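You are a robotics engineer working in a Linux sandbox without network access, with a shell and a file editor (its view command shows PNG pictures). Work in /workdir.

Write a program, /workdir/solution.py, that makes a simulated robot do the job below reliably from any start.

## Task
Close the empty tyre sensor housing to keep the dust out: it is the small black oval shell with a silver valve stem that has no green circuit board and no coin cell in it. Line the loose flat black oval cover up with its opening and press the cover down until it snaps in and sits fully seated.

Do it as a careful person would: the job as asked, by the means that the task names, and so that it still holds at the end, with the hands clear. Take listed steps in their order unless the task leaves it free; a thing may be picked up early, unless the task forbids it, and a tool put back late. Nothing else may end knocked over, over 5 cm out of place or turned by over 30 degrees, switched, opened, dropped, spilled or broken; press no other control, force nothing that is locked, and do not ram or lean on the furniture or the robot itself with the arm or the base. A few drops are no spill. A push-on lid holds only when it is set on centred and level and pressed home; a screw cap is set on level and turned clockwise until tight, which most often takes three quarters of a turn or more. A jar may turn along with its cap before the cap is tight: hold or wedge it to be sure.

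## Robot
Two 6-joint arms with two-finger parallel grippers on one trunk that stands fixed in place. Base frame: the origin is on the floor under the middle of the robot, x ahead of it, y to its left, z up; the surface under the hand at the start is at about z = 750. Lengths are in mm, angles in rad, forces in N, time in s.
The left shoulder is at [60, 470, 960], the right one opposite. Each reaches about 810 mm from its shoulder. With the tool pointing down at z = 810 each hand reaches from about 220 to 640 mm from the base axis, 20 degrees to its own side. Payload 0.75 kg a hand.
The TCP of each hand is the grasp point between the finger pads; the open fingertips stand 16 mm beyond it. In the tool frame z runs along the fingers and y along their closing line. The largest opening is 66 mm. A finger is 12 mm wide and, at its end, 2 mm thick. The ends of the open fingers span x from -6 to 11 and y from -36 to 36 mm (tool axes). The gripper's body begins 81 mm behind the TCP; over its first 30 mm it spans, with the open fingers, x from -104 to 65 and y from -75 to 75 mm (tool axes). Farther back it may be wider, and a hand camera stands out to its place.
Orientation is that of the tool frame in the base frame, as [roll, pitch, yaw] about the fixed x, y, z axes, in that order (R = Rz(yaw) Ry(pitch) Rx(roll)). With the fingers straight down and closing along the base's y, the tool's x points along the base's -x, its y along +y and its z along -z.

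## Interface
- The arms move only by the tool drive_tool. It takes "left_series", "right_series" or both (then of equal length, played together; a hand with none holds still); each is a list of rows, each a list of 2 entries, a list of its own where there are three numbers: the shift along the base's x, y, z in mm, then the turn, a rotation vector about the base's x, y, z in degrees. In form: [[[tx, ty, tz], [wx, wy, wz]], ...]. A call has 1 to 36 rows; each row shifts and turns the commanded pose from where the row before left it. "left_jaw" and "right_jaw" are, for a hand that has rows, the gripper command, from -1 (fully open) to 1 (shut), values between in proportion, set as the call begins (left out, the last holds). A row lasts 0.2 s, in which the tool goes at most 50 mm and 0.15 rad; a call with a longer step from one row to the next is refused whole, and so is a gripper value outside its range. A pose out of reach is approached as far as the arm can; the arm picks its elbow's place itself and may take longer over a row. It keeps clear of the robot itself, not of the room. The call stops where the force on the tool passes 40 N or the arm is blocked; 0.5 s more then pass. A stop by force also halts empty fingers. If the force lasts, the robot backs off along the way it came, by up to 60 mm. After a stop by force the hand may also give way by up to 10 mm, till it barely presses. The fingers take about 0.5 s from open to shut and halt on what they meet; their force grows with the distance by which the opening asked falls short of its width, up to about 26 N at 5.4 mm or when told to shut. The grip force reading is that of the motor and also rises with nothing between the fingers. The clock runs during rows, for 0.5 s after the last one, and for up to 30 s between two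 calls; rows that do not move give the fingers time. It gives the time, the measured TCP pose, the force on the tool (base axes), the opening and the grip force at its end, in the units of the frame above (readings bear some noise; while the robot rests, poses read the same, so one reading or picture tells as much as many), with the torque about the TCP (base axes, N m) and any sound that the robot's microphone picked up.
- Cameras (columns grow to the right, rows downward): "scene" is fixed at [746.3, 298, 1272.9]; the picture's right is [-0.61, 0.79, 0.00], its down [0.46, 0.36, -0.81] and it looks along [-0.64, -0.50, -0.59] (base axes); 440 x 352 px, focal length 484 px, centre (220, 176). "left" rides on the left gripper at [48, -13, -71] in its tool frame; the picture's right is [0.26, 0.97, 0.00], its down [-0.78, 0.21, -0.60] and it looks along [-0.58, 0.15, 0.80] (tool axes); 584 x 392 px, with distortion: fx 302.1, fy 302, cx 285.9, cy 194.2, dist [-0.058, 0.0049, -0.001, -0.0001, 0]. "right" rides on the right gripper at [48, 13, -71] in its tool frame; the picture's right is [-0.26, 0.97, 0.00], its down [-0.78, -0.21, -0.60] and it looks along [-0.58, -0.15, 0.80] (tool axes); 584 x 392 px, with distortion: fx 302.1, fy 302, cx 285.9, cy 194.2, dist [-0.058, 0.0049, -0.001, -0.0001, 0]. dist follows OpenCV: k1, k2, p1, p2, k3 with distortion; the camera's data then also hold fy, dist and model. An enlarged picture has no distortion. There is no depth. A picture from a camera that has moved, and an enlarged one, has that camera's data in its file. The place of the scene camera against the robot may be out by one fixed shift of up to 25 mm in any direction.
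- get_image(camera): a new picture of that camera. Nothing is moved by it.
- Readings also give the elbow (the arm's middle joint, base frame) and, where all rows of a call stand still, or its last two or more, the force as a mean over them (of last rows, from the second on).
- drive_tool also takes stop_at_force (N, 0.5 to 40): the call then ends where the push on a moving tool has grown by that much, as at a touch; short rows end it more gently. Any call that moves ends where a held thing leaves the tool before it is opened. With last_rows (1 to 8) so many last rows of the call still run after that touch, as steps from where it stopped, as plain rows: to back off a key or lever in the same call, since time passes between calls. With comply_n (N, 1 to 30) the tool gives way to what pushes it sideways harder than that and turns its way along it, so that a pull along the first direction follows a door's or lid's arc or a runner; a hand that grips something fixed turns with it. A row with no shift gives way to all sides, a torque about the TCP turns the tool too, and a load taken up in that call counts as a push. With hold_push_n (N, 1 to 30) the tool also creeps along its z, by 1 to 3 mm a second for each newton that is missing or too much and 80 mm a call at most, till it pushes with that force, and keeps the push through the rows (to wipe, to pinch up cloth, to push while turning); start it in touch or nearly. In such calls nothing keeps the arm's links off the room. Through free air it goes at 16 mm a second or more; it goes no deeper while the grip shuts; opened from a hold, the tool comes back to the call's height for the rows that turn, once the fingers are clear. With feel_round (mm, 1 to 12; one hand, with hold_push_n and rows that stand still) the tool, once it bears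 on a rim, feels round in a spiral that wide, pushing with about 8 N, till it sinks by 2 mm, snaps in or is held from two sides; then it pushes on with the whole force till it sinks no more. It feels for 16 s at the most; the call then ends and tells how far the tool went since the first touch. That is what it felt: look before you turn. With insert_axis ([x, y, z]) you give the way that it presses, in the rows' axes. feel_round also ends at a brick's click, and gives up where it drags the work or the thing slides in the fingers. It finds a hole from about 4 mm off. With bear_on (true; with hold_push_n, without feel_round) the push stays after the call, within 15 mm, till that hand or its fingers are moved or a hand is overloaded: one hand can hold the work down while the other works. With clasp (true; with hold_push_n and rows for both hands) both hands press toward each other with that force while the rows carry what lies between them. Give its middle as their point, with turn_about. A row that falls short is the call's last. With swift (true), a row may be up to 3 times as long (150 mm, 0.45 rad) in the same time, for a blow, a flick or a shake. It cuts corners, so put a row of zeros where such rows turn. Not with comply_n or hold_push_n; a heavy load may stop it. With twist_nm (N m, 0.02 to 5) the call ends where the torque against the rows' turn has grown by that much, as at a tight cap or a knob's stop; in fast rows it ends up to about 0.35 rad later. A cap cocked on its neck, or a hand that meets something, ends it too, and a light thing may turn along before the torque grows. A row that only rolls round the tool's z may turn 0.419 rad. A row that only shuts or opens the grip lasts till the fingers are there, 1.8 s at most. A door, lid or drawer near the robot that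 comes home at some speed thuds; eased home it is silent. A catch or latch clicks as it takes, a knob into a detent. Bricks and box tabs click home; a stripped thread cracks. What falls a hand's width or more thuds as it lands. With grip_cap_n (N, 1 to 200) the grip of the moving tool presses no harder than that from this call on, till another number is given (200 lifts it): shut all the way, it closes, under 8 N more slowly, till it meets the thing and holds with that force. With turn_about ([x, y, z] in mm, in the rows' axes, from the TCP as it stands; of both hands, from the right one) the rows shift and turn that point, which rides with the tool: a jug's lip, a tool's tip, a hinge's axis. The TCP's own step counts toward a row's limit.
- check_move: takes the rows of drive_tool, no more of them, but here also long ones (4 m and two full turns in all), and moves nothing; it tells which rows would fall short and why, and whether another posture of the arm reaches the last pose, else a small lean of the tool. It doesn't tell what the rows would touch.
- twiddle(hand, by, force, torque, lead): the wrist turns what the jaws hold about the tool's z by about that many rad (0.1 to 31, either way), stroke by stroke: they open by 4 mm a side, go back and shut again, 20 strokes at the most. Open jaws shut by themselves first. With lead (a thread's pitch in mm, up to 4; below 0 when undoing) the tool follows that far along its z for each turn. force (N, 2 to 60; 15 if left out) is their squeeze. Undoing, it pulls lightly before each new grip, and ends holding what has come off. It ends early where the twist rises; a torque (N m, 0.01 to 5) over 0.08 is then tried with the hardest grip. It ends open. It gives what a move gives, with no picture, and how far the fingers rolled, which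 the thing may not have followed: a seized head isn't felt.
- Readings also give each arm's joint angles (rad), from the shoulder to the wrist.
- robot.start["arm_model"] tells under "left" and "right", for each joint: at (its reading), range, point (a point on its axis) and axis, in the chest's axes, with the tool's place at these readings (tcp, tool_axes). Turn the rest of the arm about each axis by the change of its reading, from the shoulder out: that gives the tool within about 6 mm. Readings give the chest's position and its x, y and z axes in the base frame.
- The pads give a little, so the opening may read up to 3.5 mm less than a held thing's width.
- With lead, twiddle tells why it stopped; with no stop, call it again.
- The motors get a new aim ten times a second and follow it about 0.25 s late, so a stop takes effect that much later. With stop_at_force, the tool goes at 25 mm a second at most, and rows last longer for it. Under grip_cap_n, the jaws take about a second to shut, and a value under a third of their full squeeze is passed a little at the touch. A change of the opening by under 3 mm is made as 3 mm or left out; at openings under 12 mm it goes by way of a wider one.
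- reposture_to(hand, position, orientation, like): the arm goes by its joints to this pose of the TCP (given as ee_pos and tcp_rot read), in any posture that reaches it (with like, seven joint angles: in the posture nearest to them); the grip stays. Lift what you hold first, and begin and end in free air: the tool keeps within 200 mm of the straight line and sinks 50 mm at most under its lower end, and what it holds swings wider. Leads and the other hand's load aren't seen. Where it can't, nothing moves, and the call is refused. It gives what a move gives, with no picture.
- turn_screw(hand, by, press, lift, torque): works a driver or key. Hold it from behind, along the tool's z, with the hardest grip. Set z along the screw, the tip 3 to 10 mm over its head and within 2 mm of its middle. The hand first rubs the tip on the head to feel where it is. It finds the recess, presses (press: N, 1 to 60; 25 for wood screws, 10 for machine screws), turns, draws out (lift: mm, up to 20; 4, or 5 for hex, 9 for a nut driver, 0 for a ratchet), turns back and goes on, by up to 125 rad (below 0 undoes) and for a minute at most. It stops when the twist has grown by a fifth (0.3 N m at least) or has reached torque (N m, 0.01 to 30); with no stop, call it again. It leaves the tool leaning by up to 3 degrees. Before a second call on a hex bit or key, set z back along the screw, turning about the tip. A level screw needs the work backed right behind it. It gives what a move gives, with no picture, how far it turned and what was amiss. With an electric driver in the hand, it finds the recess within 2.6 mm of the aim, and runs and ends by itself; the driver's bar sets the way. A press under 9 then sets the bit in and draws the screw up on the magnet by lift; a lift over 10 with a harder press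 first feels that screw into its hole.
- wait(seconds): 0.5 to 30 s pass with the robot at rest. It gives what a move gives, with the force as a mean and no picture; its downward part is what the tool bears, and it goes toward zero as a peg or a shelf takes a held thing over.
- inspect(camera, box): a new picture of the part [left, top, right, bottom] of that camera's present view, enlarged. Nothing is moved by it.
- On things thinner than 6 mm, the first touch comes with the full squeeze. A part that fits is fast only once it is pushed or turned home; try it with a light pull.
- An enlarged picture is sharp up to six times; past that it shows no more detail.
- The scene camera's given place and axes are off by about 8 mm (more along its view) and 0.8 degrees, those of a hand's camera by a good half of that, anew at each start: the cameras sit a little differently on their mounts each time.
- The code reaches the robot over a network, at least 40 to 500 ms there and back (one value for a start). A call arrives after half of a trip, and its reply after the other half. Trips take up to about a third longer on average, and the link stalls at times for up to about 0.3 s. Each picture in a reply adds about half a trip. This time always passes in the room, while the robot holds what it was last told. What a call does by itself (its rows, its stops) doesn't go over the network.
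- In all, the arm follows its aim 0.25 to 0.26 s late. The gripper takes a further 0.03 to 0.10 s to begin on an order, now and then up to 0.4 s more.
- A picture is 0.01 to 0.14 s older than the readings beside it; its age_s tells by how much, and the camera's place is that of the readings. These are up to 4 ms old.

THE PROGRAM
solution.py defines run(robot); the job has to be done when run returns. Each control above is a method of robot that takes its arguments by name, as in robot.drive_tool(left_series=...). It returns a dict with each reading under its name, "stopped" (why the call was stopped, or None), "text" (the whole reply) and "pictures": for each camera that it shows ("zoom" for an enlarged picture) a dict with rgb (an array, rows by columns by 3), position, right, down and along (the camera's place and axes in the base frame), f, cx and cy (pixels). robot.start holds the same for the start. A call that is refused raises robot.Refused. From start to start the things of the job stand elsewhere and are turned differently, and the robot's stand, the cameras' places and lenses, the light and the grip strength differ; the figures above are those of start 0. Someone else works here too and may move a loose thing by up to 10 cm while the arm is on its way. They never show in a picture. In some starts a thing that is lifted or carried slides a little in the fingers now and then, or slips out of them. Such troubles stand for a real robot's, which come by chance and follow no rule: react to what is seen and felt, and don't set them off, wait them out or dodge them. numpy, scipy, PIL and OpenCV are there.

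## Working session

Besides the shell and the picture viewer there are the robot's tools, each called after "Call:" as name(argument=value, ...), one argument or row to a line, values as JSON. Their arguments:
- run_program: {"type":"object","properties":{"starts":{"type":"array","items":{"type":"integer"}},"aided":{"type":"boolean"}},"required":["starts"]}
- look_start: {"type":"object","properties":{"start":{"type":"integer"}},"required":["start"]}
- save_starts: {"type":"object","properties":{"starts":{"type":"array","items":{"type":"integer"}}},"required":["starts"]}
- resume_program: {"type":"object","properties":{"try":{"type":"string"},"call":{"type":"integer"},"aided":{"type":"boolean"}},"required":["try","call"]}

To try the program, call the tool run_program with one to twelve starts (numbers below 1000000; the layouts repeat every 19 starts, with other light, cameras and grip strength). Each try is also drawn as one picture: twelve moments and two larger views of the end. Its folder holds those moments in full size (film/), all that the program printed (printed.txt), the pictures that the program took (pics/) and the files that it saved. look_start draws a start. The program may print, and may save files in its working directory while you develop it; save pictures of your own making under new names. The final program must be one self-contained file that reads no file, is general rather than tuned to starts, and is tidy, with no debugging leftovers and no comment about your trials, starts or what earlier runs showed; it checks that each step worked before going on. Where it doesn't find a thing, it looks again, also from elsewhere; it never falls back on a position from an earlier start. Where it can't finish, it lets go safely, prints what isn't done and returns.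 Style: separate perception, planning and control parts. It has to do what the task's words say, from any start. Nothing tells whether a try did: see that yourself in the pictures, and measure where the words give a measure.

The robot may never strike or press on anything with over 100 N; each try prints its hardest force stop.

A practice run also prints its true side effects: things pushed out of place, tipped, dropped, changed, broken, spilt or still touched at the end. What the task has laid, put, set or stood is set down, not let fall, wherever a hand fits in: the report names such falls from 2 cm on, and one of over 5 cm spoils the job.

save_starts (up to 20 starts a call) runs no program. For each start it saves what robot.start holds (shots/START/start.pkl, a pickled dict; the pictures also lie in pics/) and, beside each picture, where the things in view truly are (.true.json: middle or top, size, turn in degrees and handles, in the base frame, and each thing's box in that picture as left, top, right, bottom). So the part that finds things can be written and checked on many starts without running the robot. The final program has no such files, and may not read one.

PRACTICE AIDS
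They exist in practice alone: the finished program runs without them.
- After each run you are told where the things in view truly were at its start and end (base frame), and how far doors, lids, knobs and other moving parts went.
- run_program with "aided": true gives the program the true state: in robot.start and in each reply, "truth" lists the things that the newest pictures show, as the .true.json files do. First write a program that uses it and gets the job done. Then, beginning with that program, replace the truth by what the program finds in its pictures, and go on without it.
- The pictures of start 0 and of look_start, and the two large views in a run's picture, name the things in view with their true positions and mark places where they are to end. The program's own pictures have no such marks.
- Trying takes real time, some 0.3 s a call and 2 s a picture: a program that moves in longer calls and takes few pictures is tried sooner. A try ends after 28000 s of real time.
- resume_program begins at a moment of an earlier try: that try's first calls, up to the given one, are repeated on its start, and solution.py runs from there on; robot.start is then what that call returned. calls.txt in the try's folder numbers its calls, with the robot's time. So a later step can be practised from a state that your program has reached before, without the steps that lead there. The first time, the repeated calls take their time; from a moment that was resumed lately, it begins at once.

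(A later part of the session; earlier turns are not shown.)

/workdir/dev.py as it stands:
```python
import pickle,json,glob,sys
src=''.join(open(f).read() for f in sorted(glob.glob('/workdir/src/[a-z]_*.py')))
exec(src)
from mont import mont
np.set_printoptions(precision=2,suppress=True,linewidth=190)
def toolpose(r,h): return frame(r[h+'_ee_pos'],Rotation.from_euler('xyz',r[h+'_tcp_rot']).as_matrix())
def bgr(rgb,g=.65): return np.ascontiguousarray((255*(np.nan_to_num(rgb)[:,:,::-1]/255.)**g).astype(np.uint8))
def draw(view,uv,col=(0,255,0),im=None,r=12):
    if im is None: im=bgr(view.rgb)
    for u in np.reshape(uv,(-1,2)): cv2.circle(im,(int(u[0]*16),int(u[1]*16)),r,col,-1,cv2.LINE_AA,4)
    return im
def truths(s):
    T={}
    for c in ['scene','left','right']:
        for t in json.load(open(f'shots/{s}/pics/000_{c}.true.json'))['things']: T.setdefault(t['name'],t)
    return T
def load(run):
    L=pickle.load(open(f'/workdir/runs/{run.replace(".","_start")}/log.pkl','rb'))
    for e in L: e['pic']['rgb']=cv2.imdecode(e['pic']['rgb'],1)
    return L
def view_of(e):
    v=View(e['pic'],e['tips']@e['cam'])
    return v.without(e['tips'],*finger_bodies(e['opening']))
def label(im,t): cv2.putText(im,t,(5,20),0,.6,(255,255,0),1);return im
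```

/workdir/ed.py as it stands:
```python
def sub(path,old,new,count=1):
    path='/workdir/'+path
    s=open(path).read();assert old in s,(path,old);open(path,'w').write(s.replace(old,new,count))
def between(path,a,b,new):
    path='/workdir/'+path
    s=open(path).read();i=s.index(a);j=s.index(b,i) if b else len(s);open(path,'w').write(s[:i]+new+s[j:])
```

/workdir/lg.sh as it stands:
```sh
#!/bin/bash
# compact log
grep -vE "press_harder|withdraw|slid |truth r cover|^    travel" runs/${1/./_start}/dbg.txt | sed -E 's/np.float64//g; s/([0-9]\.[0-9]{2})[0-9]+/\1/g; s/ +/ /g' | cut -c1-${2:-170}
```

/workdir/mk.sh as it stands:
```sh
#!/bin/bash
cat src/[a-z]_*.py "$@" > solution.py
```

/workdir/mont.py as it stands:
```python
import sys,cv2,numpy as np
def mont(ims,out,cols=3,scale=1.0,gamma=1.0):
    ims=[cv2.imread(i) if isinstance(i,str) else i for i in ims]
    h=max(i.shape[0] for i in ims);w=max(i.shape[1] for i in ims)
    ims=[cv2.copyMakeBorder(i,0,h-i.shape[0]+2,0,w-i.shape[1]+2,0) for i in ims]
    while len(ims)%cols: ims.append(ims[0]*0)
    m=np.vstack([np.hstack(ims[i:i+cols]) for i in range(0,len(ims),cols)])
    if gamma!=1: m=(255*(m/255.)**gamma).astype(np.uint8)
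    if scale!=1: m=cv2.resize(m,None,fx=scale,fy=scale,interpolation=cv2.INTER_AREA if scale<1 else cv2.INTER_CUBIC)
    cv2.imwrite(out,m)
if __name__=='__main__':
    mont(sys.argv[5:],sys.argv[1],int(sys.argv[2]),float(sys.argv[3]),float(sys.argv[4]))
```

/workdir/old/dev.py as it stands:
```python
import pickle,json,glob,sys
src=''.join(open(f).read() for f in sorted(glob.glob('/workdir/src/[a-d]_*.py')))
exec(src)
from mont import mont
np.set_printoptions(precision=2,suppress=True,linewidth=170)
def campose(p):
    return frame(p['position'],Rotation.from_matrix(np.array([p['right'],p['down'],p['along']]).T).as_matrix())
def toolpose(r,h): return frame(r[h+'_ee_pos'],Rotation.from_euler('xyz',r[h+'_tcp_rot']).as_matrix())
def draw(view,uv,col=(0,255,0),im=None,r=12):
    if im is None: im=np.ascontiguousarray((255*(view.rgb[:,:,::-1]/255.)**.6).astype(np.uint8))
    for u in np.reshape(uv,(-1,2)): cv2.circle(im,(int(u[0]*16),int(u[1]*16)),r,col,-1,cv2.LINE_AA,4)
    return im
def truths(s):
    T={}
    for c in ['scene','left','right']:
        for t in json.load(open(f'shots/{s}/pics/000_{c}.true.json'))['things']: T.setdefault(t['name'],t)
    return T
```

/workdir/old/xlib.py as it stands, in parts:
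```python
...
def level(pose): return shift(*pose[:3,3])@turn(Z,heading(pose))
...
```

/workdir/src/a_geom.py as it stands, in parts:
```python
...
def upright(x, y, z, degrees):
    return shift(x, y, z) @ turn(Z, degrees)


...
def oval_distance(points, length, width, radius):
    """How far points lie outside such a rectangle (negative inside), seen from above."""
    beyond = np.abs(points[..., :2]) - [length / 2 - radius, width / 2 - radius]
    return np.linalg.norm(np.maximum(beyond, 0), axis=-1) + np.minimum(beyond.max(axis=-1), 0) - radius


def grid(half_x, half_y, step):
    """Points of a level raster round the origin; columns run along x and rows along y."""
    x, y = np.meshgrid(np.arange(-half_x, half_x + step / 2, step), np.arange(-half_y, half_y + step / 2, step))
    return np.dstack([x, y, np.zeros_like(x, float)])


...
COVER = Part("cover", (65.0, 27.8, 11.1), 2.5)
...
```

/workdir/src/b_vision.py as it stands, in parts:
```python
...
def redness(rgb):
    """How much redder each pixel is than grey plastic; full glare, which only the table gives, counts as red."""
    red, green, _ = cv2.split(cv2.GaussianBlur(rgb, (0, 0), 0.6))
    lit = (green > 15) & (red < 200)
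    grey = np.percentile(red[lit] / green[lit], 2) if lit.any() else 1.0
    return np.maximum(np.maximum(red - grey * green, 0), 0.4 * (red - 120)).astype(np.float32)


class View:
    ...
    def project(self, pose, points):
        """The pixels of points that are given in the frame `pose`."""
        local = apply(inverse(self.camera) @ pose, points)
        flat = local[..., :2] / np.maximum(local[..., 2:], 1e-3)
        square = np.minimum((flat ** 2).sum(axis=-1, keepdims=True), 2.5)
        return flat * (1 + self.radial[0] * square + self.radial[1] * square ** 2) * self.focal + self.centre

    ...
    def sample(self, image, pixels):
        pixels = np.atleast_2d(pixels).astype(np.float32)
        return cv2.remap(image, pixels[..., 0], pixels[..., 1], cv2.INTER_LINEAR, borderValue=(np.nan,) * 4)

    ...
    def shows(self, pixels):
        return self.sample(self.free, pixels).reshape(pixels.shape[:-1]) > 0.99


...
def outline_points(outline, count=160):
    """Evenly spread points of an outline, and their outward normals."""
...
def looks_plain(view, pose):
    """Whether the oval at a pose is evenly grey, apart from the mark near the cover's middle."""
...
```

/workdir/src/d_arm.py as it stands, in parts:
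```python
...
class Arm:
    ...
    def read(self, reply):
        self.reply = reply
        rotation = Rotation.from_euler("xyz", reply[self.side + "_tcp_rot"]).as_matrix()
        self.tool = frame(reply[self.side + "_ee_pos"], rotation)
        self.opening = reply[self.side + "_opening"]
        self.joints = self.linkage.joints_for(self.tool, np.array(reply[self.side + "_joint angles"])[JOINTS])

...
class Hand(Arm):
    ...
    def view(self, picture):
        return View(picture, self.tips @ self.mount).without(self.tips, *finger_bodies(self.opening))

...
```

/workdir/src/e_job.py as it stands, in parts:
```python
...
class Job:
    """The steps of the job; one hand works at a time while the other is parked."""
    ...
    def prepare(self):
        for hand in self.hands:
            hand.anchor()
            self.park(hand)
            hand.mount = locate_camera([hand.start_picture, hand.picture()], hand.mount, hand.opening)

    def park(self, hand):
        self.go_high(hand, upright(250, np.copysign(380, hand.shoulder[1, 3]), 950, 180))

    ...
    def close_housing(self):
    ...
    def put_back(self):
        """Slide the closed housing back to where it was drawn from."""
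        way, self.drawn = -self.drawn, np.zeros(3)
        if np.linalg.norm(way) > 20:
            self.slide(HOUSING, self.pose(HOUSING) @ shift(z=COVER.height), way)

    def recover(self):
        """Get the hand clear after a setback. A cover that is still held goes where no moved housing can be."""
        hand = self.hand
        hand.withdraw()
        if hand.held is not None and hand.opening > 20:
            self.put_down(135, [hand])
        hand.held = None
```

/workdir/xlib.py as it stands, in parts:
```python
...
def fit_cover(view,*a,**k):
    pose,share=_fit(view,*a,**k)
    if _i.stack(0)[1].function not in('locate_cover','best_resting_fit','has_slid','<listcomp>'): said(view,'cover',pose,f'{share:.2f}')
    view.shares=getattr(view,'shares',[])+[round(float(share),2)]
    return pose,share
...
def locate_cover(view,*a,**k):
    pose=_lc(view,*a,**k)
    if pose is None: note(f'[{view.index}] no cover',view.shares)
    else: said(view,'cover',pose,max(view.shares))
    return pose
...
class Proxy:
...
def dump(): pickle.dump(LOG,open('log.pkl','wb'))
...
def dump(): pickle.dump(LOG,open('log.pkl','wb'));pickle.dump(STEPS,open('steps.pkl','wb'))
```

```bash
cd /workdir; ./lg.sh 041.13 150 | grep -vE "scan<survey hous [0-9]{1,2}/.*XX" | awk 'NR<75'; echo ======; grep -B8 -A3 "SETBACK" runs/041_start11/dbg.txt | cut -c1-170;  ./lg.sh 041.11 150 | grep -A22 SETBACK
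```

```text
 truth housing [458.0, 34.0, 763.0] 42.0 0 [750.0, 776.0]
[1] c9 l scan<survey hous 6/87 rel [-147.31 -42.91 -212.03 3.29 2.61 93.23] abs [395. 156.8 764.1] -87.0 [ 3.2 -0.2]
[1] c9 l scan<survey cove 0.91 rel [-153.13 -45.71 -223.96 -1.33 1.74 -88.14] abs [400.7 159.6 752.1] 91.6 [-1.4 0. ]
[2] c10 l scan<survey hous 41/62 rel [-228.69 81.21 -215.67 -0.15 1.1 44.24] abs [475.9 32.4 759.2] -136.0 [-0.3 0.9]
[3] c12 l overlook<draw_near hous 63/87 rel [-60.6 12.18 -95.66 1.45 -18.25 178.92] abs [472.7 20.7 757.9] -135.9 [-0.4 0.4]
 truth housing [464.0, 64.0, 763.0] 50.0 0 [750.0, 776.0]
 truth housing [468.0, 85.0, 763.0] 55.0 0 [750.0, 776.0]
[4] c14 l come_down<draw_nea hous 6/75 rel [ -7.66 17.88 -34.71 17.03 -0.23 13.72] abs [460.4 21.9 775.8] 57.6 [4.3 1.5]
SETBACK the housing is not where it was
[5] no resting cover [0.92, 0.0, 0.19, 0.0]
[7] c22 l scan<survey hous 65/87 rel [-234.67 20.55 -228.69 -1.32 0.77 56.6 ] abs [487.4 85.5 759.3] -123.6 [0. 1.]
[8] c23 l scan<survey cove 0.86 rel [-147.4 -52.23 -233.16 -1.49 1.42 -88.74] abs [400.4 158.5 753.2] 91.0 [-2.4 0.6]
[9] c25 l overlook<draw_near hous 67/87 rel [ -54.73 1.81 -102.68 1.24 5.73 -179.81] abs [485.5 75.1 757.7] -123.5 [-0.5 0.4]
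[10] c27 l come_down<draw_nea hous 71/87 rel [ -0.67 6.26 -60.73 -1.06 -8.45 179.51] abs [484.6 75.3 757.5] -123.5 [ 0.3 -0.2]
[11] c29 l come_down<draw_nea hous 73/87 rel [ 0.58 2.44 -35.41 -1.53 -8.11 179.75] abs [484.6 75.9 757.8] -123.5 [-0.2 0.1]
 grip 0 -> 0.0 [-1.65 1.32 -3.91]
 settle 36 [ 0.19 0.07 0.81 -0.05 -0.15 0.23]
 truth housing [469.0, 84.0, 763.0] 55.0 0 [750.0, 776.0]
 touch moved [ 0.43 -0.32 -7.1 -0.06 -0.1 0. ] z 750.4 [-7.76, 7.3, 8.01]
 truth housing [455.0, 97.0, 763.0] 55.0 0 [750.0, 776.0]
 touch moved [-13.52 12.81 0.01 -1. -0.99 -0.09] z 750.41 [16.04, -14.76, 9.08]
 truth housing [454.0, 98.0, 763.0] 55.0 0 [750.0, 776.0]
 grip 40 -> 40.1 [ 0.86 -0.56 2.5 ]
[12] c46 l draw_nearer hous 75/87 rel [ 0.27 -1.45 -34.66 1.62 7.62 -179.35] abs [470.4 89.4 757.6] -123.3 [0. 0.2]
SETBACK the cover lies too near the housing
[13] c51 l clear_housing cove [0.79, 0.79, 0.64] rel [ -33.24 90.23 -104.81 4.02 -4.64 -145.11] abs [402.4 148.7 756.1] -88.6 [4.9 1.4]
[13] c51 l clear_housing hous 62/87 rel [ -44.91 -0.28 -104.22 1.08 1.58 -179.75] abs [471.4 89. 757.9] -123.3 [-0.2 0.7]
[14] c53 l clear_housing cove [0.99, 0.99] rel [-12.82 1.02 -91.57 -0.71 -1.22 0.57] abs [401. 153.5 751.2] 91.8 [-0.2 -1.3]
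[15] c55 l come_down<clear_ho cove [1.0, 1.0] rel [-20.88 -0.03 -62.76 -0.15 -1.16 -0.14] abs [401.1 152.8 752.1] 91.9 [-0.4 -0.9]
[16] c57 l come_down<clear_ho cove [1.0, 1.0] rel [-21.91 -0.91 -35.38 -0.65 -0.75 -0.15] abs [401.1 153.7 752.1] 91.9 [-0.6 -0.9]
 grip 0 -> 0.0 [ 0.31 0.73 -0.59]
 settle 63 [-0.18 0.75 -1.65 0.28 0.39 0.37]
 touch moved [ 0.32 0.2 -12.3 0. -0.11 0.11] z 751.98 [1.52, -0.82, 7.34]
 touch moved [-41.83 24.87 0.1 -1.16 -1.63 -0.09] z 752.08 [15.76, -10.61, 9.92]
 grip 40 -> 40.1 [ 0.89 -0.53 2.09]
[18] c75 l scan<survey hous 66/87 rel [-223.2 10.86 -222.58 -0.93 1.12 56.55] abs [472.3 99.1 758.7] -123.4 [-0.1 1.1]
[19] c76 l scan<survey cove 0.93 rel [-106.9 -73.6 -229.49 -1.46 0.84 -88.77] abs [355.9 183.3 751.2] 91.3 [-1.5 -0. ]
[20] c78 l overlook<draw_near hous 64/87 rel [ -57.35 -5.33 -96.19 0.22 0.45 -179.91] abs [471.4 88.6 757.1] -123.2 [-0.2 0.4]
[21] c80 l overlook<draw_near cove 0.95 rel [ -49.16 -4.54 -109.3 0.88 0.39 0.13] abs [358.6 178.3 750.2] 91.4 [1.2 0.4]
[22] c82 l pick_up<fetch cove 0.95 rel [-17.03 4.87 -44.5 -0.93 -0.11 -0.27] abs [358.5 179.3 750.6] 91.4 [-1. 0.1]
[23] c84 l pick_up<fetch cove 0.98 rel [-19.37 -0.07 -21.31 -0.65 -0.01 0.13] abs [358.1 178.7 750.5] 91.5 [-0.8 0.1]
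 settle 90 [-0.35 0.5 -0.66 0.39 0.56 -0.16]
[24] c91 l pick_up<fetch cove 0.95 rel [-17.67 0.78 -7.99 -0.43 -0.84 -0.14] abs [357.6 179. 751.2] 91.5 [-1. -0.4]
 touch moved [-1. 0.98 -5.57 0.28 0.29 0.17] z 749.12 [-2.85, 3.36, 8.48]
[25] c94 l pick_up<fetch cove 0.94 rel [-18.75 -0.25 1.79 -0.24 -0.52 -0.34] abs [357.7 179.1 751.1] 91.4 [-0.1 -0.1]
 grip 0 -> 27.5 [ 0.22 -0.23 -0.01]
 grip 0 -> 26.9 [-0.17 0.07 0.02]
[26] c101 l measure_hold<take< cove 1.00 rel [-18.96 0.02 1.81 0.16 -1.67 -0.06] abs [358.4 177.1 796.1] 91.8 [-0.1 -1.1]
[27] c104 l line_up hous 50/58 rel [ 19.21 2.9 -31.69 -3.66 -3.3 179.79] abs [469.7 90.2 757.6] -123.2 [-0.9 0.8]
[29] c107 l line_up hous 48/53 rel [ 9.11 -0.12 -21.82 -2.06 0.29 179.67] abs [470.1 89.7 757.5] -123.3 [-0.1 -0.3]
[30] c109 l watch<descend<line hous ncc 0.51/0.27 d [0.03 0.87] rel [ -7.36 -3.24 -11.47 -2.33 0.83 179.78] abs [470.9 89.3 757.6] -123.3 [0. 0.]
[31] c111 l watch<descend<line hous ncc 0.43/0.20 d [0.22 0.08] rel [-16.65 -1.3 -9.96 -2.5 0.12 179.95] abs [470.8 89.1 757.6] -123.3 [0. 0.]
[32] c118 l watch<descend<line hous ncc 0.39/0.25 d [0.01 0.15] rel [ -18.05 -0.13 -7.16 2.95 1.05 -179.67] abs [471. 89. 757.6] -123.3 [0. 0.]
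 grip 34 -> 33.7 [ 0.73 0.56 -0.08]
[33] c121 l set_on cove 0.78 rel [-19. 0.25 -4.37 0.7 -1.14 -0.52] abs [471. 89. 760.2] 56.2 [-0.1 0.5]
 INSPECT [ 0.03 0.01 2.66 -0.05 0.51 -0.48] 0.78 True
 settle 127 [ 0.19 0.23 -0.5 0.5 0.16 0.41]
 truth housing [455.0, 97.0, 763.0] 55.0 0 [750.0, 776.0]
 touch moved [ 1.67 -0.94 -1. -0.16 -0.24 0. ] z 762.2 [-12.71, 11.3, 7.68]
 truth housing [456.0, 96.0, 763.0] 55.0 0 [750.0, 776.0]
 call 131 drive_tool ['heard: snap'] None
======
      truth r cover [501.0, -118.0, 775.0] -56.0 1 [773.0, 777.0]
[30] c109 r watch<descend<line hous ncc 0.43/0.25 d [-0.06 -0.36] rel [-17.03   0.   -15.63  -0.79  -4.18   0.26] abs [ 502.4 -123.3  760.7] -53.5 [0. 0.]
      truth r cover [502.0, -120.0, 768.0] -56.0 1 [766.0, 770.0]
[31] rim lost 0.30/0.25
    grip 34 -> 33.8 [ 0.39 -0.11 -0.3 ]
      truth r cover [502.0, -120.0, 762.0] -56.0 0 [761.0, 764.0]
[32] c118 r set_on cove 0.86 rel [-20.45   0.45  -6.6   -1.22  -4.07  -0.05] abs [ 502.  -122.7  763.1] -53.8 [0.1 0.1]
   INSPECT [-0.74  0.04  2.47  0.08  0.12 -0.27] 0.85625 False
SETBACK the cover lies askew on the housing
    travel r [ 512. -142.  792.] -54 err [-0.7 -0.  -2.8 -0.2  0.4  0.1]
    withdraw 789 [-2.6  -1.78 20.99 -0.66  1.09  0.21]
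    travel r [ 511. -142.  860.] -54 err [-0.1  0.8 -5.5 -0.   0.2  0. ]
SETBACK the cover lies askew on the housing
[33] c124 r clear_housing cove [0.94, 0.23, 0.94] rel [-44.59 -2.3 -93.97 -0.74 -0.28 0.09] abs [ 498.8 -124.7 763.8] -53.5 [-0.5 -0.1]
[33] c124 r clear_housing hous 6/76 rel [-57.69 -25.89 -96.98 -2.8 -2.9 173.91] abs [ 472.1 -128.1 760.7] 120.3 [-2.2 1.5]
[34] c126 r clear_housing cove [0.89, 0.88] rel [-17.55 1.21 -85.49 -1.48 -0.67 -0.52] abs [ 499.9 -124.4 763.9] -53.7 [-1.4 -0.8]
[35] c128 r come_down<take_off cove [0.85, 0.85] rel [ 0.41 -0.56 -61.61 -2.19 0.29 0.12] abs [ 502.5 -125.6 768.9] -53.7 [-1.7 0.3]
[36] c130 r come_down<take_off cove [0.6, 0.68] rel [ 0.18 -1.02 -37.94 0.25 0.61 0.01] abs [ 502.8 -125.6 767.5] -53.9 [0.6 0.6]
 grip 0 -> 0.0 [-0.34 -0.53 -1.9 ]
 settle 134 [ 0.01 0.02 -1.85 0.06 -0.06 0.02]
 truth housing [487.0, -130.0, 763.0] 124.0 0 [750.0, 776.0]
 touch moved [ 1.88 1.6 -15.21 0.36 -0.3 0. ] z 764.4 [3.52, 2.7, 7.25]
 truth housing [488.0, -130.0, 763.0] 124.0 0 [750.0, 776.0]
[37] c143 r take_off<clear_hou cove [0.7, 0.71] rel [-22.74 2.62 -30.08 -3.33 1.07 -0.45] abs [ 501.7 -121.6 760.6] -54.3 [-3.4 1. ]
 settle 147 [ 0.57 -0.1 0.91 -0.61 0.66 0.15]
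 settle 153 [-0.34 -0.36 -0.31 -0.09 0.33 0.15]
 truth housing [487.0, -130.0, 763.0] 124.0 0 [750.0, 776.0]
 grip 0 -> 27.7 [-0.37 -0.08 -0.7 ]
 grip 0 -> 26.9 [-0.14 -0.05 -0.02]
 truth housing [485.0, -132.0, 763.0] 126.0 0 [750.0, 776.0]
[38] c162 r measure_hold<take< cove 0.90 rel [-15.84 0.35 1.58 -1.74 1.32 0.27] abs [ 498.8 -125.3 790.3] -53.9 [-2.5 1.6]
 touch moved [ 0.29 0.5 -15.9 0. 0.11 0.17] z 752.3 [-3.11, -2.76, 6.87]
 grip 40 -> 39.8 [ 1.83 -0.02 0.57]
[40] c177 r scan<survey hous 65/87 rel [-238.87 5.91 -232.48 -3.37 -1.69 128.21] abs [ 489.4 -114.4 751.5] -51.5 [-2.2 1.9]
[41] c178 r scan<survey cove 1.0 rel [-134.04 -17.37 -236.41 0.86 -0.73 -90.02] abs [384.4 -91.7 747.4] 90.3 [ 0.9 -0.1]
```

```bash
cd /workdir; ls runs/041_start13; python3 - <<'E'
import glob,re,numpy as np
for f in sorted(glob.glob('runs/*/dbg.txt')+glob.glob('runs/*/printed.txt')):
    P=[[float(x) for x in m] for m in re.findall(r'truth housing \[([-\d.]+), ([-\d.]+), [-\d.]+\] ([-\d.]+)',open(f).read())]
    if len(P)<2: continue
    P=np.array(P)
    if np.hypot(*(P[:,:2]-P[0,:2]).T).max()>25: print(f,[tuple(map(int,p)) for p in P[:5]],'end',P[-1],round(np.hypot(*(P[-1,:2]-P[0,:2]))))
E
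sed -n 10,18p runs/041_start13/calls.txt | cut -c1-200
```

```text
calls.txt
dbg.txt
film
film.png
log.pkl
pics
printed.txt
solution.py
steps.pkl
runs/023_start5/dbg.txt [(326, 21, 22), (387, -1, 46), (394, -3, 48)] end [394.  -3.  48.] 72
runs/024_start29/dbg.txt [(334, 29, -104), (332, 77, -117), (331, 85, -119), (330, 124, -128)] end [ 330.  124. -128.] 95
runs/024_start5/dbg.txt [(326, 21, 22), (346, -40, 23), (355, -65, 23)] end [355. -65.  23.] 91
runs/027_start3/dbg.txt [(376, -116, 152), (376, -116, 153), (305, -185, 164)] end [ 305. -185.  164.] 99
runs/033_start22/dbg.txt [(376, -116, 152), (374, -85, 160), (373, -53, 173)] end [373. -53. 173.] 63
runs/040_start11/dbg.txt [(523, -104, 123), (524, -103, 123), (486, -133, 124), (484, -134, 124), (471, -133, 103)] end [ 476. -138.  113.] 58
runs/040_start12/dbg.txt [(462, 0, -20), (465, 4, -20), (441, -23, -20), (440, -24, -20), (440, -23, -20)] end [441. -23. -20.] 31
runs/040_start13/dbg.txt [(458, 34, 42), (459, 33, 42), (428, 67, 43), (425, 70, 43), (426, 69, 43)] end [426.  69.  43.] 47
runs/040_start7/dbg.txt [(482, -4, 31), (486, 1, 32), (450, -30, 33), (448, -31, 33), (449, -31, 33)] end [449. -31.  33.] 43
runs/041_start11/dbg.txt [(523, -104, 123), (526, -101, 123), (489, -130, 124), (486, -131, 124), (487, -130, 124)] end [529. -98. 126.] 8
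runs/041_start13/dbg.txt [(458, 34, 42), (464, 64, 50), (468, 85, 55), (469, 84, 55), (455, 97, 55)] end [456.  96.  55.] 62
10 14.5 s inspect
11 19.7 s drive_tool
12 20.1 s inspect
13 22.3 s drive_tool
14 22.7 s inspect
15 24.3 s drive_tool
16 25.4 s reposture_to
17 27.1 s drive_tool
18 28.8 s drive_tool
```

View /workdir/runs/041_start13/film.png

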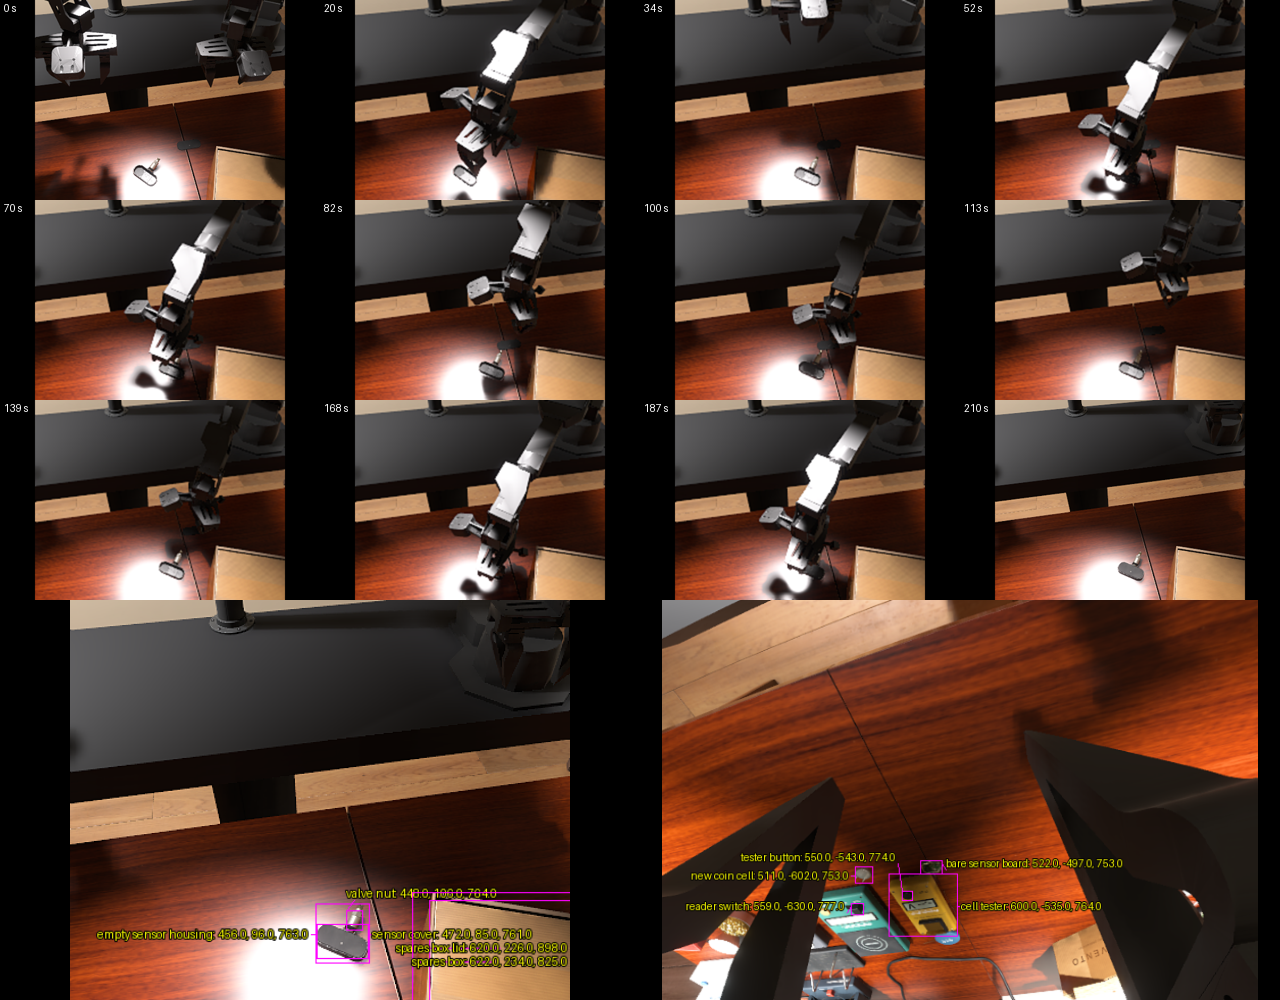

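```bash
cd /workdir; cp solution.py keep.py; echo 'def run(robot): robot.wait(seconds=1)' > solution.py; tail -3 runs/033_start22/calls.txt; tail -2 runs/024_start5/calls.txt; grep -n "snap" runs/024_start5/dbg.txt runs/033_start22/dbg.txt runs/027_start3/dbg.txt runs/023_start5/dbg.txt| head
```

```text
260 299.2 s drive_tool
261 300.3 s drive_tool
262 301.4 s drive_tool
103 122.9 s drive_tool
104 126.8 s drive_tool
```

Call:
resume_program(
  try="041_start13",
  call=22,
)

```text
start 13: the program ran to its end; ended at 38 s after 1 calls; force stops 0; side effects: none; picture: runs/042_start13/film.png
truly, at the start (base frame, mm): empty sensor housing middle [458.0, 34.0, 763.0], turned 42.0 degrees; sensor cover middle [400.0, 150.0, 751.0], turned -90.0 degrees; spares box lid middle [620.0, 226.0, 898.0], turned to -0.0 degrees (shut 0.0, open 150.0); valve nut middle [452.0, 46.0, 764.0], turned to 0.0 degrees (shut 0.0, open 720.0); spares box middle [622.0, 234.0, 825.0], turned -21.0 degrees; nail brush middle [490.0, 480.0, 767.0], turned -115.0 degrees; old coin cell middle [600.0, -106.0, 753.0], turned -77.0 degrees; sensor board middle [606.0, -131.0, 753.0], turned -77.0 degrees; zip bag middle [637.0, -20.0, 753.0], turned -90.0 degrees; new coin cell middle [649.0, -35.0, 753.0], turned 28.0 degrees; zip bag flap middle [666.0, -107.0, 752.0], turned to -0.0 degrees (shut 0.0, open 120.0); new coin cell middle [684.0, -87.0, 755.0], turned -66.0 degrees; zip bag middle [675.0, -121.0, 753.0], turned -90.0 degrees; zip bag middle [699.0, -73.0, 755.0], turned -90.0 degrees; new coin cell middle [688.0, -134.0, 753.0], turned -132.0 degrees; zip bag flap middle [710.0, -61.0, 755.0], turned to -0.0 degrees (shut 0.0, open 120.0)
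truly, at the end (base frame, mm): empty sensor housing middle [468.0, 85.0, 763.0], turned 55.0 degrees; sensor cover middle [400.0, 150.0, 751.0], turned -90.0 degrees; valve nut middle [459.0, 95.0, 764.0], turned to 0.0 degrees (shut 0.0, open 720.0); bare sensor board middle [522.0, -497.0, 753.0], turned -95.0 degrees; tester button middle [550.0, -543.0, 774.0], slid to -0.0 (shut 0.0, open 2.0); new coin cell middle [511.0, -602.0, 753.0], turned -50.0 degrees; spares box lid middle [620.0, 226.0, 898.0], turned to -0.0 degrees (shut 0.0, open 150.0); cell tester middle [600.0, -535.0, 764.0], turned -90.0 degrees; spares box middle [622.0, 234.0, 825.0], turned -21.0 degrees; reader switch middle [559.0, -630.0, 777.0], slid to 0.0 (shut 0.0, open 12.0)
truly, parts that move: spares box lid turns from 0 (shut) to 150 (open) degrees: -0 at the start, -0 to -0 on the way, -0 at the end; valve nut turns from 0 (shut) to 720 (open) degrees: 0 at the start, 0 to 0 on the way, 0 at the end; zip bag flap turns from 0 (shut) to 120 (open) degrees: -0 at the start, -0 to -0 on the way, -0 at the end; zip bag flap turns from 0 (shut) to 120 (open) degrees: -0 at the start, -0 to -0 on the way, -0 at the end; tester button slides from 0 (shut) to 2 (open) mm: -0 at the start, -0 to -0 on the way, -0 at the end; reader switch slides from 0 (shut) to 12 (open) mm: 0 at the start, 0 to 0 on the way, 0 at the end
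```

```bash
cd /workdir; cat > xres.py <<'E'
def resumed(robot,n):
  now=robot.start
  robot=Proxy(robot);robot.start=pickle.load(open(f'/workdir/shots/{n}/start.pkl','rb'))
  j=Job(robot)
  for h in j.hands: h.read(now);h.command=h.tool
  j.prepare()
  return j
E
cat > x9.py <<'E'
def way_in(part, shoulder): return np.zeros(3)
def run(robot):
  try:
    j=resumed(robot,13)
    for k in range(4):
      try:
        if k: j.recover()
        if not j.closed: j.close_housing()
        j.put_back();break
      except Setback as e: print(str(e)[:70])
    j.park(j.hand);print('closed',j.closed)
  except Exception as e: print(traceback.format_exc())
  finally: dump()
E
ls shots; ./mk.sh xlib.py xres.py x9.py
```

```text
0
1
10
11
12
13
14
15
16
17
18
2
3
4
5
6
7
8
9
```

Call:
resume_program(
  try="041_start13",
  call=22,
  aided=true,
)

```text
start 13: the program ran to its end; ended at 140 s after 70 calls; force stops 0; side effects: none; picture: runs/043_start13/film.png
truly, at the start (base frame, mm): empty sensor housing middle [458.0, 34.0, 763.0], turned 42.0 degrees; sensor cover middle [400.0, 150.0, 751.0], turned -90.0 degrees; spares box lid middle [620.0, 226.0, 898.0], turned to -0.0 degrees (shut 0.0, open 150.0); valve nut middle [452.0, 46.0, 764.0], turned to 0.0 degrees (shut 0.0, open 720.0); spares box middle [622.0, 234.0, 825.0], turned -21.0 degrees; nail brush middle [490.0, 480.0, 767.0], turned -115.0 degrees; old coin cell middle [600.0, -106.0, 753.0], turned -77.0 degrees; sensor board middle [606.0, -131.0, 753.0], turned -77.0 degrees; zip bag middle [637.0, -20.0, 753.0], turned -90.0 degrees; new coin cell middle [649.0, -35.0, 753.0], turned 28.0 degrees; zip bag flap middle [666.0, -107.0, 752.0], turned to -0.0 degrees (shut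 0.0, open 120.0); new coin cell middle [684.0, -87.0, 755.0], turned -66.0 degrees; zip bag middle [675.0, -121.0, 753.0], turned -90.0 degrees; zip bag middle [699.0, -73.0, 755.0], turned -90.0 degrees; new coin cell middle [688.0, -134.0, 753.0], turned -132.0 degrees; zip bag flap middle [710.0, -61.0, 755.0], turned to -0.0 degrees (shut 0.0, open 120.0)
truly, at the end (base frame, mm): empty sensor housing middle [472.0, 81.0, 763.0], turned 55.0 degrees; nail brush middle [490.0, 480.0, 767.0], turned -115.0 degrees; bare sensor board middle [522.0, -497.0, 753.0], turned -95.0 degrees; tester button middle [550.0, -543.0, 774.0], slid to -0.0 (shut 0.0, open 2.0); new coin cell middle [511.0, -602.0, 753.0], turned -50.0 degrees; spares box lid middle [620.0, 226.0, 898.0], turned to -0.0 degrees (shut 0.0, open 150.0); valve nut middle [463.0, 91.0, 764.0], turned to 0.0 degrees (shut 0.0, open 720.0); spares box middle [622.0, 234.0, 825.0], turned -21.0 degrees; cell tester middle [600.0, -535.0, 764.0], turned -90.0 degrees; reader switch middle [559.0, -630.0, 777.0], slid to 0.0 (shut 0.0, open 12.0); sensor cover middle [487.0, 70.0, 761.0], turned -126.0 degrees; sponge middle [565.0, 620.0, 766.0]
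truly, parts that move: spares box lid turns from 0 (shut) to 150 (open) degrees: -0 at the start, -0 to -0 on the way, -0 at the end; valve nut turns from 0 (shut) to 720 (open) degrees: 0 at the start, 0 to 0 on the way, 0 at the end; zip bag flap turns from 0 (shut) to 120 (open) degrees: -0 at the start, -0 to -0 on the way, -0 at the end; zip bag flap turns from 0 (shut) to 120 (open) degrees: -0 at the start, -0 to -0 on the way, -0 at the end; tester button slides from 0 (shut) to 2 (open) mm: -0 at the start, -0 to -0 on the way, -0 at the end; reader switch slides from 0 (shut) to 12 (open) mm: 0 at the start, 0 to 0 on the way, 0 at the end; lamp switch slides from 0 (shut) to 12 (open) mm: 12 at the start, 12 to 12 on the way, 12 at the end; valve nut turns from 0 (shut) to 720 (open) degrees: 0 at the start, 0 to 0 on the way, 0 at the end
closed True
```

```bash
cd /workdir; grep -A30 INSPECT runs/043_start13/dbg.txt | cut -c1-150; cat > t20.py <<'E'
from dev import *
def plain(view,pose):
    places = grid(26, 9, 0.25)
    pixels = view.project(pose, places)
    wanted = view.shows(pixels) & (np.abs(places[..., 0]) > 4)
    light = np.log(cv2.GaussianBlur(np.nan_to_num(view.sample(view.rgb, pixels))[..., 1], (0, 0), 1) + 15)
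    marks = np.abs(light - cv2.medianBlur(light, 5)) + cv2.morphologyEx(light, cv2.MORPH_TOPHAT, np.ones((9, 9)))
    return wanted.mean(),np.mean(marks[wanted] > 0.25),view.sample(view.table, pixels)[wanted].mean(),light,marks*wanted
o=[]
for f in sorted(glob.glob('runs/04[013]_*/log.pkl')+glob.glob('runs/039_*/log.pkl')):
    r=f[5:-8].replace('_start','.');L=load(r)
    for i,e in enumerate(L):
        if e['tag'].startswith(('set_on','inspect')) and e['fits']:
            a,b,c,l,m=plain(view_of(e),e['fits'][0][1]);print(r,i,round(a,2),round(b,4),round(c,2),end=' | ')
            if b>.004 or c>.3: o.append(cv2.cvtColor(cv2.resize(np.vstack([(l-2.7)*90,(m>.25)*255]).clip(0,255).astype(np.uint8),None,fx=2,fy=2),cv2.COLOR_GRAY2BGR))
mont(o,'v/a.png',4,1)
E
python3 t20.py
```

```text
   INSPECT [ 1.11 -0.11  2.81  0.3   2.19 -0.77] 0.875 True
    travel l [499.  94. 779.] 50 err [-0.3  0.1 -6.4  0.4  0.4  0. ]
    travel l [485.  75. 780.] 56 err [ 0.2  1.9 -3.3  0.3  0.1 -0.3]
    settle 58 [ 0.31 -0.29 -0.25  0.48  0.35 -0.14]
    travel l [485.  76. 771.] 57 err [ 0.9 -1.1  2.3 -0.4 -0.2  0. ]
      truth housing [470.0, 83.0, 763.0] 55.0 0 [750.0, 776.0]
    touch moved [  0.6  -0.8 -11.1   0.    0.    0. ] z 761.91 [-12.35, 11.57, 6.05]
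      truth housing [471.0, 82.0, 763.0] 55.0 0 [750.0, 776.0]
    press_harder 3 moved [ 0.97 -0.64  0.01 -0.16 -0.24  0.01] z 761.91 [-13.0, 11.9, 10.0]
    press_harder 3 moved [ 0.27 -0.08 -0.2   0.06  0.1  -0.  ] z 761.71 [-15.0, 14.5, 12.9]
   call 63 drive_tool ['heard: snap'] None
    press_harder 3 moved [-0.3   0.14 -0.79  0.13 -0.02  0.  ] z 760.92 [-10.3, 10.4, 16.1]
    press_harder 3 moved [ 0.13 -0.02 -0.2  -0.06 -0.1   0.  ] z 760.72 [13.3, -12.8, 20.9]
    press_harder -12 moved [ 0.05 -0.3   0.21  0.03 -0.16 -0.11] z 760.94 [-9.1, 9.6, 7.4]
      truth housing [472.0, 81.0, 763.0] 55.0 0 [750.0, 776.0]
    travel l [486.  75. 792.] 56 err [-1.3  0.6 -1.7  0.2  0.2 -0. ]
    withdraw 790 [-2.76  2.46 29.4   0.21  0.21 -0.  ]
    travel l [485.  75. 860.] 56 err [-1.2  0.1 -0.7  0.   0.   0. ]
    travel l [250. 380. 950.] 180 err [ 3.1 -0.4  6.8 -0.8 -2.1 -0.2]
039.0 54 0.84 0.0 0.01 | 039.0 55 0.84 0.0057 0.01 | 039.1 33 0.84 0.0 0.0 | 039.1 34 0.84 0.0 0.0 | 039.22 23 0.84 0.0084 0.01 | 039.22 24 0.84 0.0001 0.01 | 039.4 28 0.84 0.0023 0.0 | 039.4 29 0.84 0.0 0.0 | 039.8 29 0.84 0.0001 0.0 | 039.8 30 0.84 0.0004 0.0 | 040.11 53 0.84 0.0 0.35 | 040.11 54 0.84 0.0 0.49 | 040.12 46 0.84 0.0 0.0 | 040.12 47 0.84 0.0 0.0 | 040.13 20 0.84 0.0 0.0 | 040.13 21 0.84 0.0002 0.0 | 040.15 28 0.84 0.0004 0.0 | 040.15 29 0.84 0.0054 0.0 | 040.2 29 0.84 0.0 0.0 | 040.2 30 0.84 0.0 0.0 | 040.7 63 0.84 0.0 0.01 | 040.7 64 0.84 0.0 0.0 | 041.11 32 0.84 0.0 0.89 | 041.11 60 0.84 0.0 0.04 | 041.13 33 0.84 0.0 0.01 | 043.13 16 0.84 0.0 0.0 | 
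```

View /workdir/v/a.png

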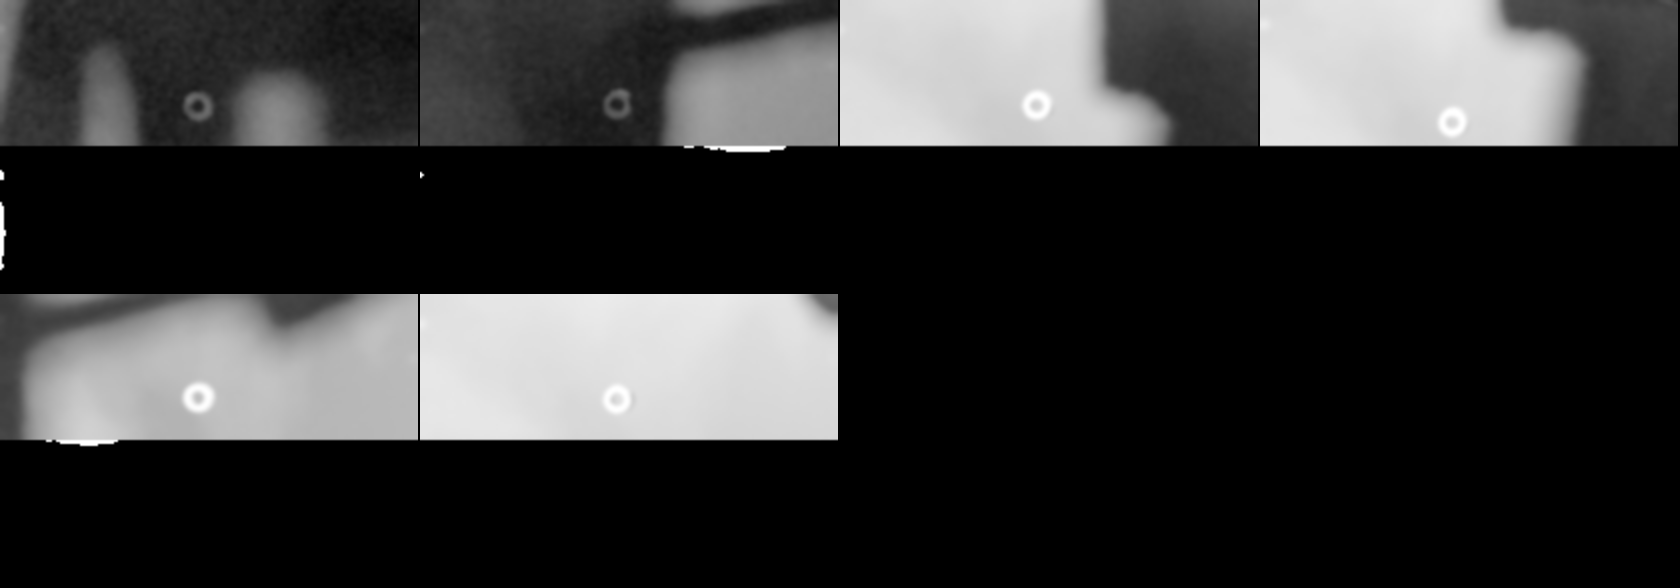

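```bash
cd /workdir; cat > t21.py <<'E'
from dev import *
for f in sorted(glob.glob('runs/04[013]_*/log.pkl')+glob.glob('runs/039_*/log.pkl')+glob.glob('runs/02[3-9]_*/log.pkl')):
    r=f[5:-8].replace('_start','.');L=load(r);mx=[];wh=[]
    for i,e in enumerate(L):
        rgb=cv2.GaussianBlur(e['pic']['rgb'],(0,0),2);
        g=rgb[(rgb[...,0]>150)&(rgb[...,1]>rgb[...,0]*.93)]
        if len(g)>3000: wh.append(np.percentile(g,95,axis=0))
        for n,p in e['fits']:
            if n=='cover':
                v=view_of(e);px=v.project(p,grid(26,9,1));c=v.sample(v.rgb,px)[v.shows(px)]
                if len(c)>100 and np.median(c[:,1]/(c[:,0]+1))>.75: mx.append(np.percentile(c[:,0],80))
    print(r,'cover max',np.sort(mx)[-3:].round(),'white',np.max(wh,axis=0) if wh else None)
E
python3 t21.py
```

```text
023.29 cover max [49. 51. 51.] white [255. 255. 255.]
023.5 cover max [39. 51.] white [238. 236. 237.]
024.29 cover max [51. 53. 53.] white [255. 255. 255.]
024.5 cover max [50. 51. 53.] white [250. 247. 247.]
025.10 cover max [71. 73. 74.] white [255. 255. 255.]
025.2 cover max [ 88. 239. 254.] white [255. 255. 255.]
025.6 cover max [ 83. 167. 196.] white [255. 255. 255.]
026.10 cover max [75. 76. 80.] white [255. 255. 255.]
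026.3 cover max [59. 68. 70.] white [255. 255. 255.]
027.22 cover max [48. 49. 50.] white [255. 255. 255.]
027.3 cover max [91. 92. 93.] white [255. 255. 255.]
028.10 cover max [59. 60. 60.] white [255. 255. 254.]
028.2 cover max [44. 46. 48.] white [255. 255. 255.]
028.3 cover max [45. 49. 50.] white [254. 254. 254.]
039.0 cover max [51. 51. 55.] white [254. 254. 254.]
039.1 cover max [56. 62. 64.] white [255. 255. 248.]
039.22 cover max [72. 82. 89.] white [255. 255. 255.]
039.4 cover max [83. 84. 85.] white [255. 255. 255.]
039.8 cover max [57. 58. 60.] white [254. 252. 245.]
039.9 cover max [52. 53. 58.] white [255. 255. 254.]
040.11 cover max [176. 185. 187.] white [255. 255. 255.]
040.12 cover max [51. 52. 59.] white [255. 255. 255.]
040.13 cover max [117. 123. 138.] white [255. 255. 255.]
040.15 cover max [105. 109. 113.] white [255. 255. 255.]
040.2 cover max [48. 74. 78.] white [255. 255. 255.]
040.7 cover max [46. 47. 79.] white [255. 255. 255.]
041.11 cover max [170. 177. 180.] white [255. 255. 255.]
041.13 cover max [ 44.  74. 124.] white [255. 255. 255.]
043.13 cover max [31. 36. 94.] white [255. 255. 255.]
```

```bash
cd /workdir; cat > t22.py <<'E'
from dev import *
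o=[]
for r in ['025.2','025.6','041.11']:
    L=load(r)
    for i,e in enumerate(L):
        for n,p in e['fits']:
            if n=='cover':
                v=view_of(e);px=v.project(p,grid(26,9,1));c=v.sample(v.rgb,px)[v.shows(px)]
                if len(c)>100 and np.median(c[:,1]/(c[:,0]+1))>.75 and np.percentile(c[:,0],80)>160:
                    im=label(bgr(e['pic']['rgb'],1),f'{r} {i} {e["tag"]}');draw(v,v.project(p,outline_points(COVER.outline,30)[0]),im=im,r=20);o.append(im)
mont(o[:8],'v/a.png',4,.6)
E
python3 t22.py
```

```text
(no output)
```

View /workdir/v/a.png

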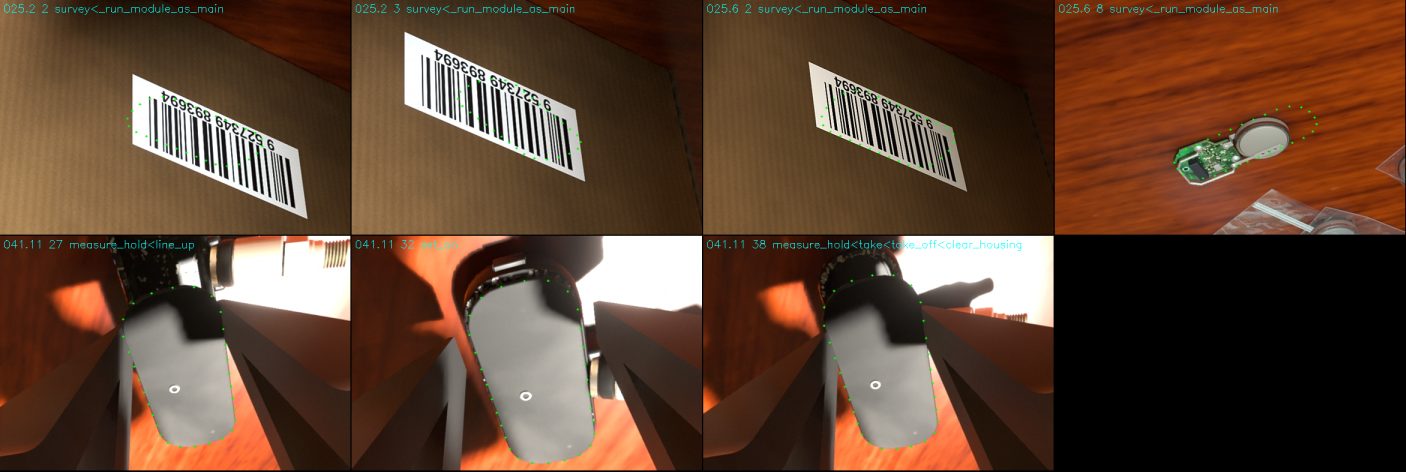

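```bash
cd /workdir; cat > reg.py <<'E'
# regression of the cover fits on logged pictures
from dev import *
rng=np.random.default_rng(0);res={}
for f in sorted(sum([glob.glob(f'runs/{p}_*/log.pkl') for p in sys.argv[1:]],[])):
    r=f[5:-8].replace('_start','.');L=load(r)
    for i,e in enumerate(L):
        c=[p for n,p in e['fits'] if n=='cover']
        t=e['tag'].split('<')[0]
        if not c or t not in('scan','overlook','pick_up','measure_hold','set_on'): continue
        v=view_of(e);p=c[0]
        if t=='measure_hold': q,s=fit_cover(v,e['tips']@e['held'],[3,.5,1,1.5,5,2],(5,3,1.5,.7,.5));ok=s>.75
        elif t=='set_on': q,s=fit_cover(v,p,[2,2,.1,.2,.2,3],(3,1.5,.7,.5));ok=looks_plain(v,q)
        else:
            reach={'scan':14,'overlook':40,'pick_up':8}[t]
            g=level(p)@upright(*rng.uniform(-.4,.4,2)*reach,0,rng.uniform(-4,4));q=locate_cover(v,g,reach);ok=q is not None;s=fit_cover(v,q,[1,1,1,1,1,1],(.5,))[1] if ok else 0
        res.setdefault(t,[]).append(s)
        if not ok or s<.78 and t!='set_on': print(r,i,t,ok,round(s,2),end=' | ')
print()
for t,s in res.items(): print(t,len(s),np.percentile(s,[0,5,25,50]))
E
python3 reg.py 039 040 041 043
python3 - <<'E'
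from ed import *
sub('src/b_vision.py','0.4 * (red - 120)','0.9 * (red - 195)')
sub('src/b_vision.py','''    places = grid(26, 9, 0.25)
    pixels = view.project(pose, places)
    wanted = view.shows(pixels) & (np.abs(places[..., 0]) > 4)
''','''    places = grid(28, 11, 0.25)
    pixels = view.project(pose, places)
    wanted = view.shows(pixels) & (np.abs(places[..., 0]) > 4) & (oval_distance(places, *COVER.outline) < -5)
''')
E
python3 reg.py 039 040 041 043; ./mk.sh xlib.py x8.py
```

```text
039.1 16 measure_hold False 0.0 | 039.9 2 scan True 0.76 | 041.11 32 set_on False 0.86 | 
scan 26 [0.76 0.81 0.91 0.98]
overlook 36 [0.92 0.96 0.99 1.  ]
pick_up 142 [0.89 0.93 0.97 0.99]
measure_hold 58 [0.   0.85 0.95 0.98]
set_on 4 [0.79 0.8  0.82 0.84]
039.1 16 measure_hold False 0.0 | 039.9 2 scan True 0.76 | 
scan 26 [0.76 0.81 0.91 0.98]
overlook 36 [0.93 0.96 0.99 1.  ]
pick_up 142 [0.89 0.93 0.97 0.99]
measure_hold 58 [0.   0.85 0.95 0.98]
set_on 4 [0.77 0.77 0.79 0.84]
```

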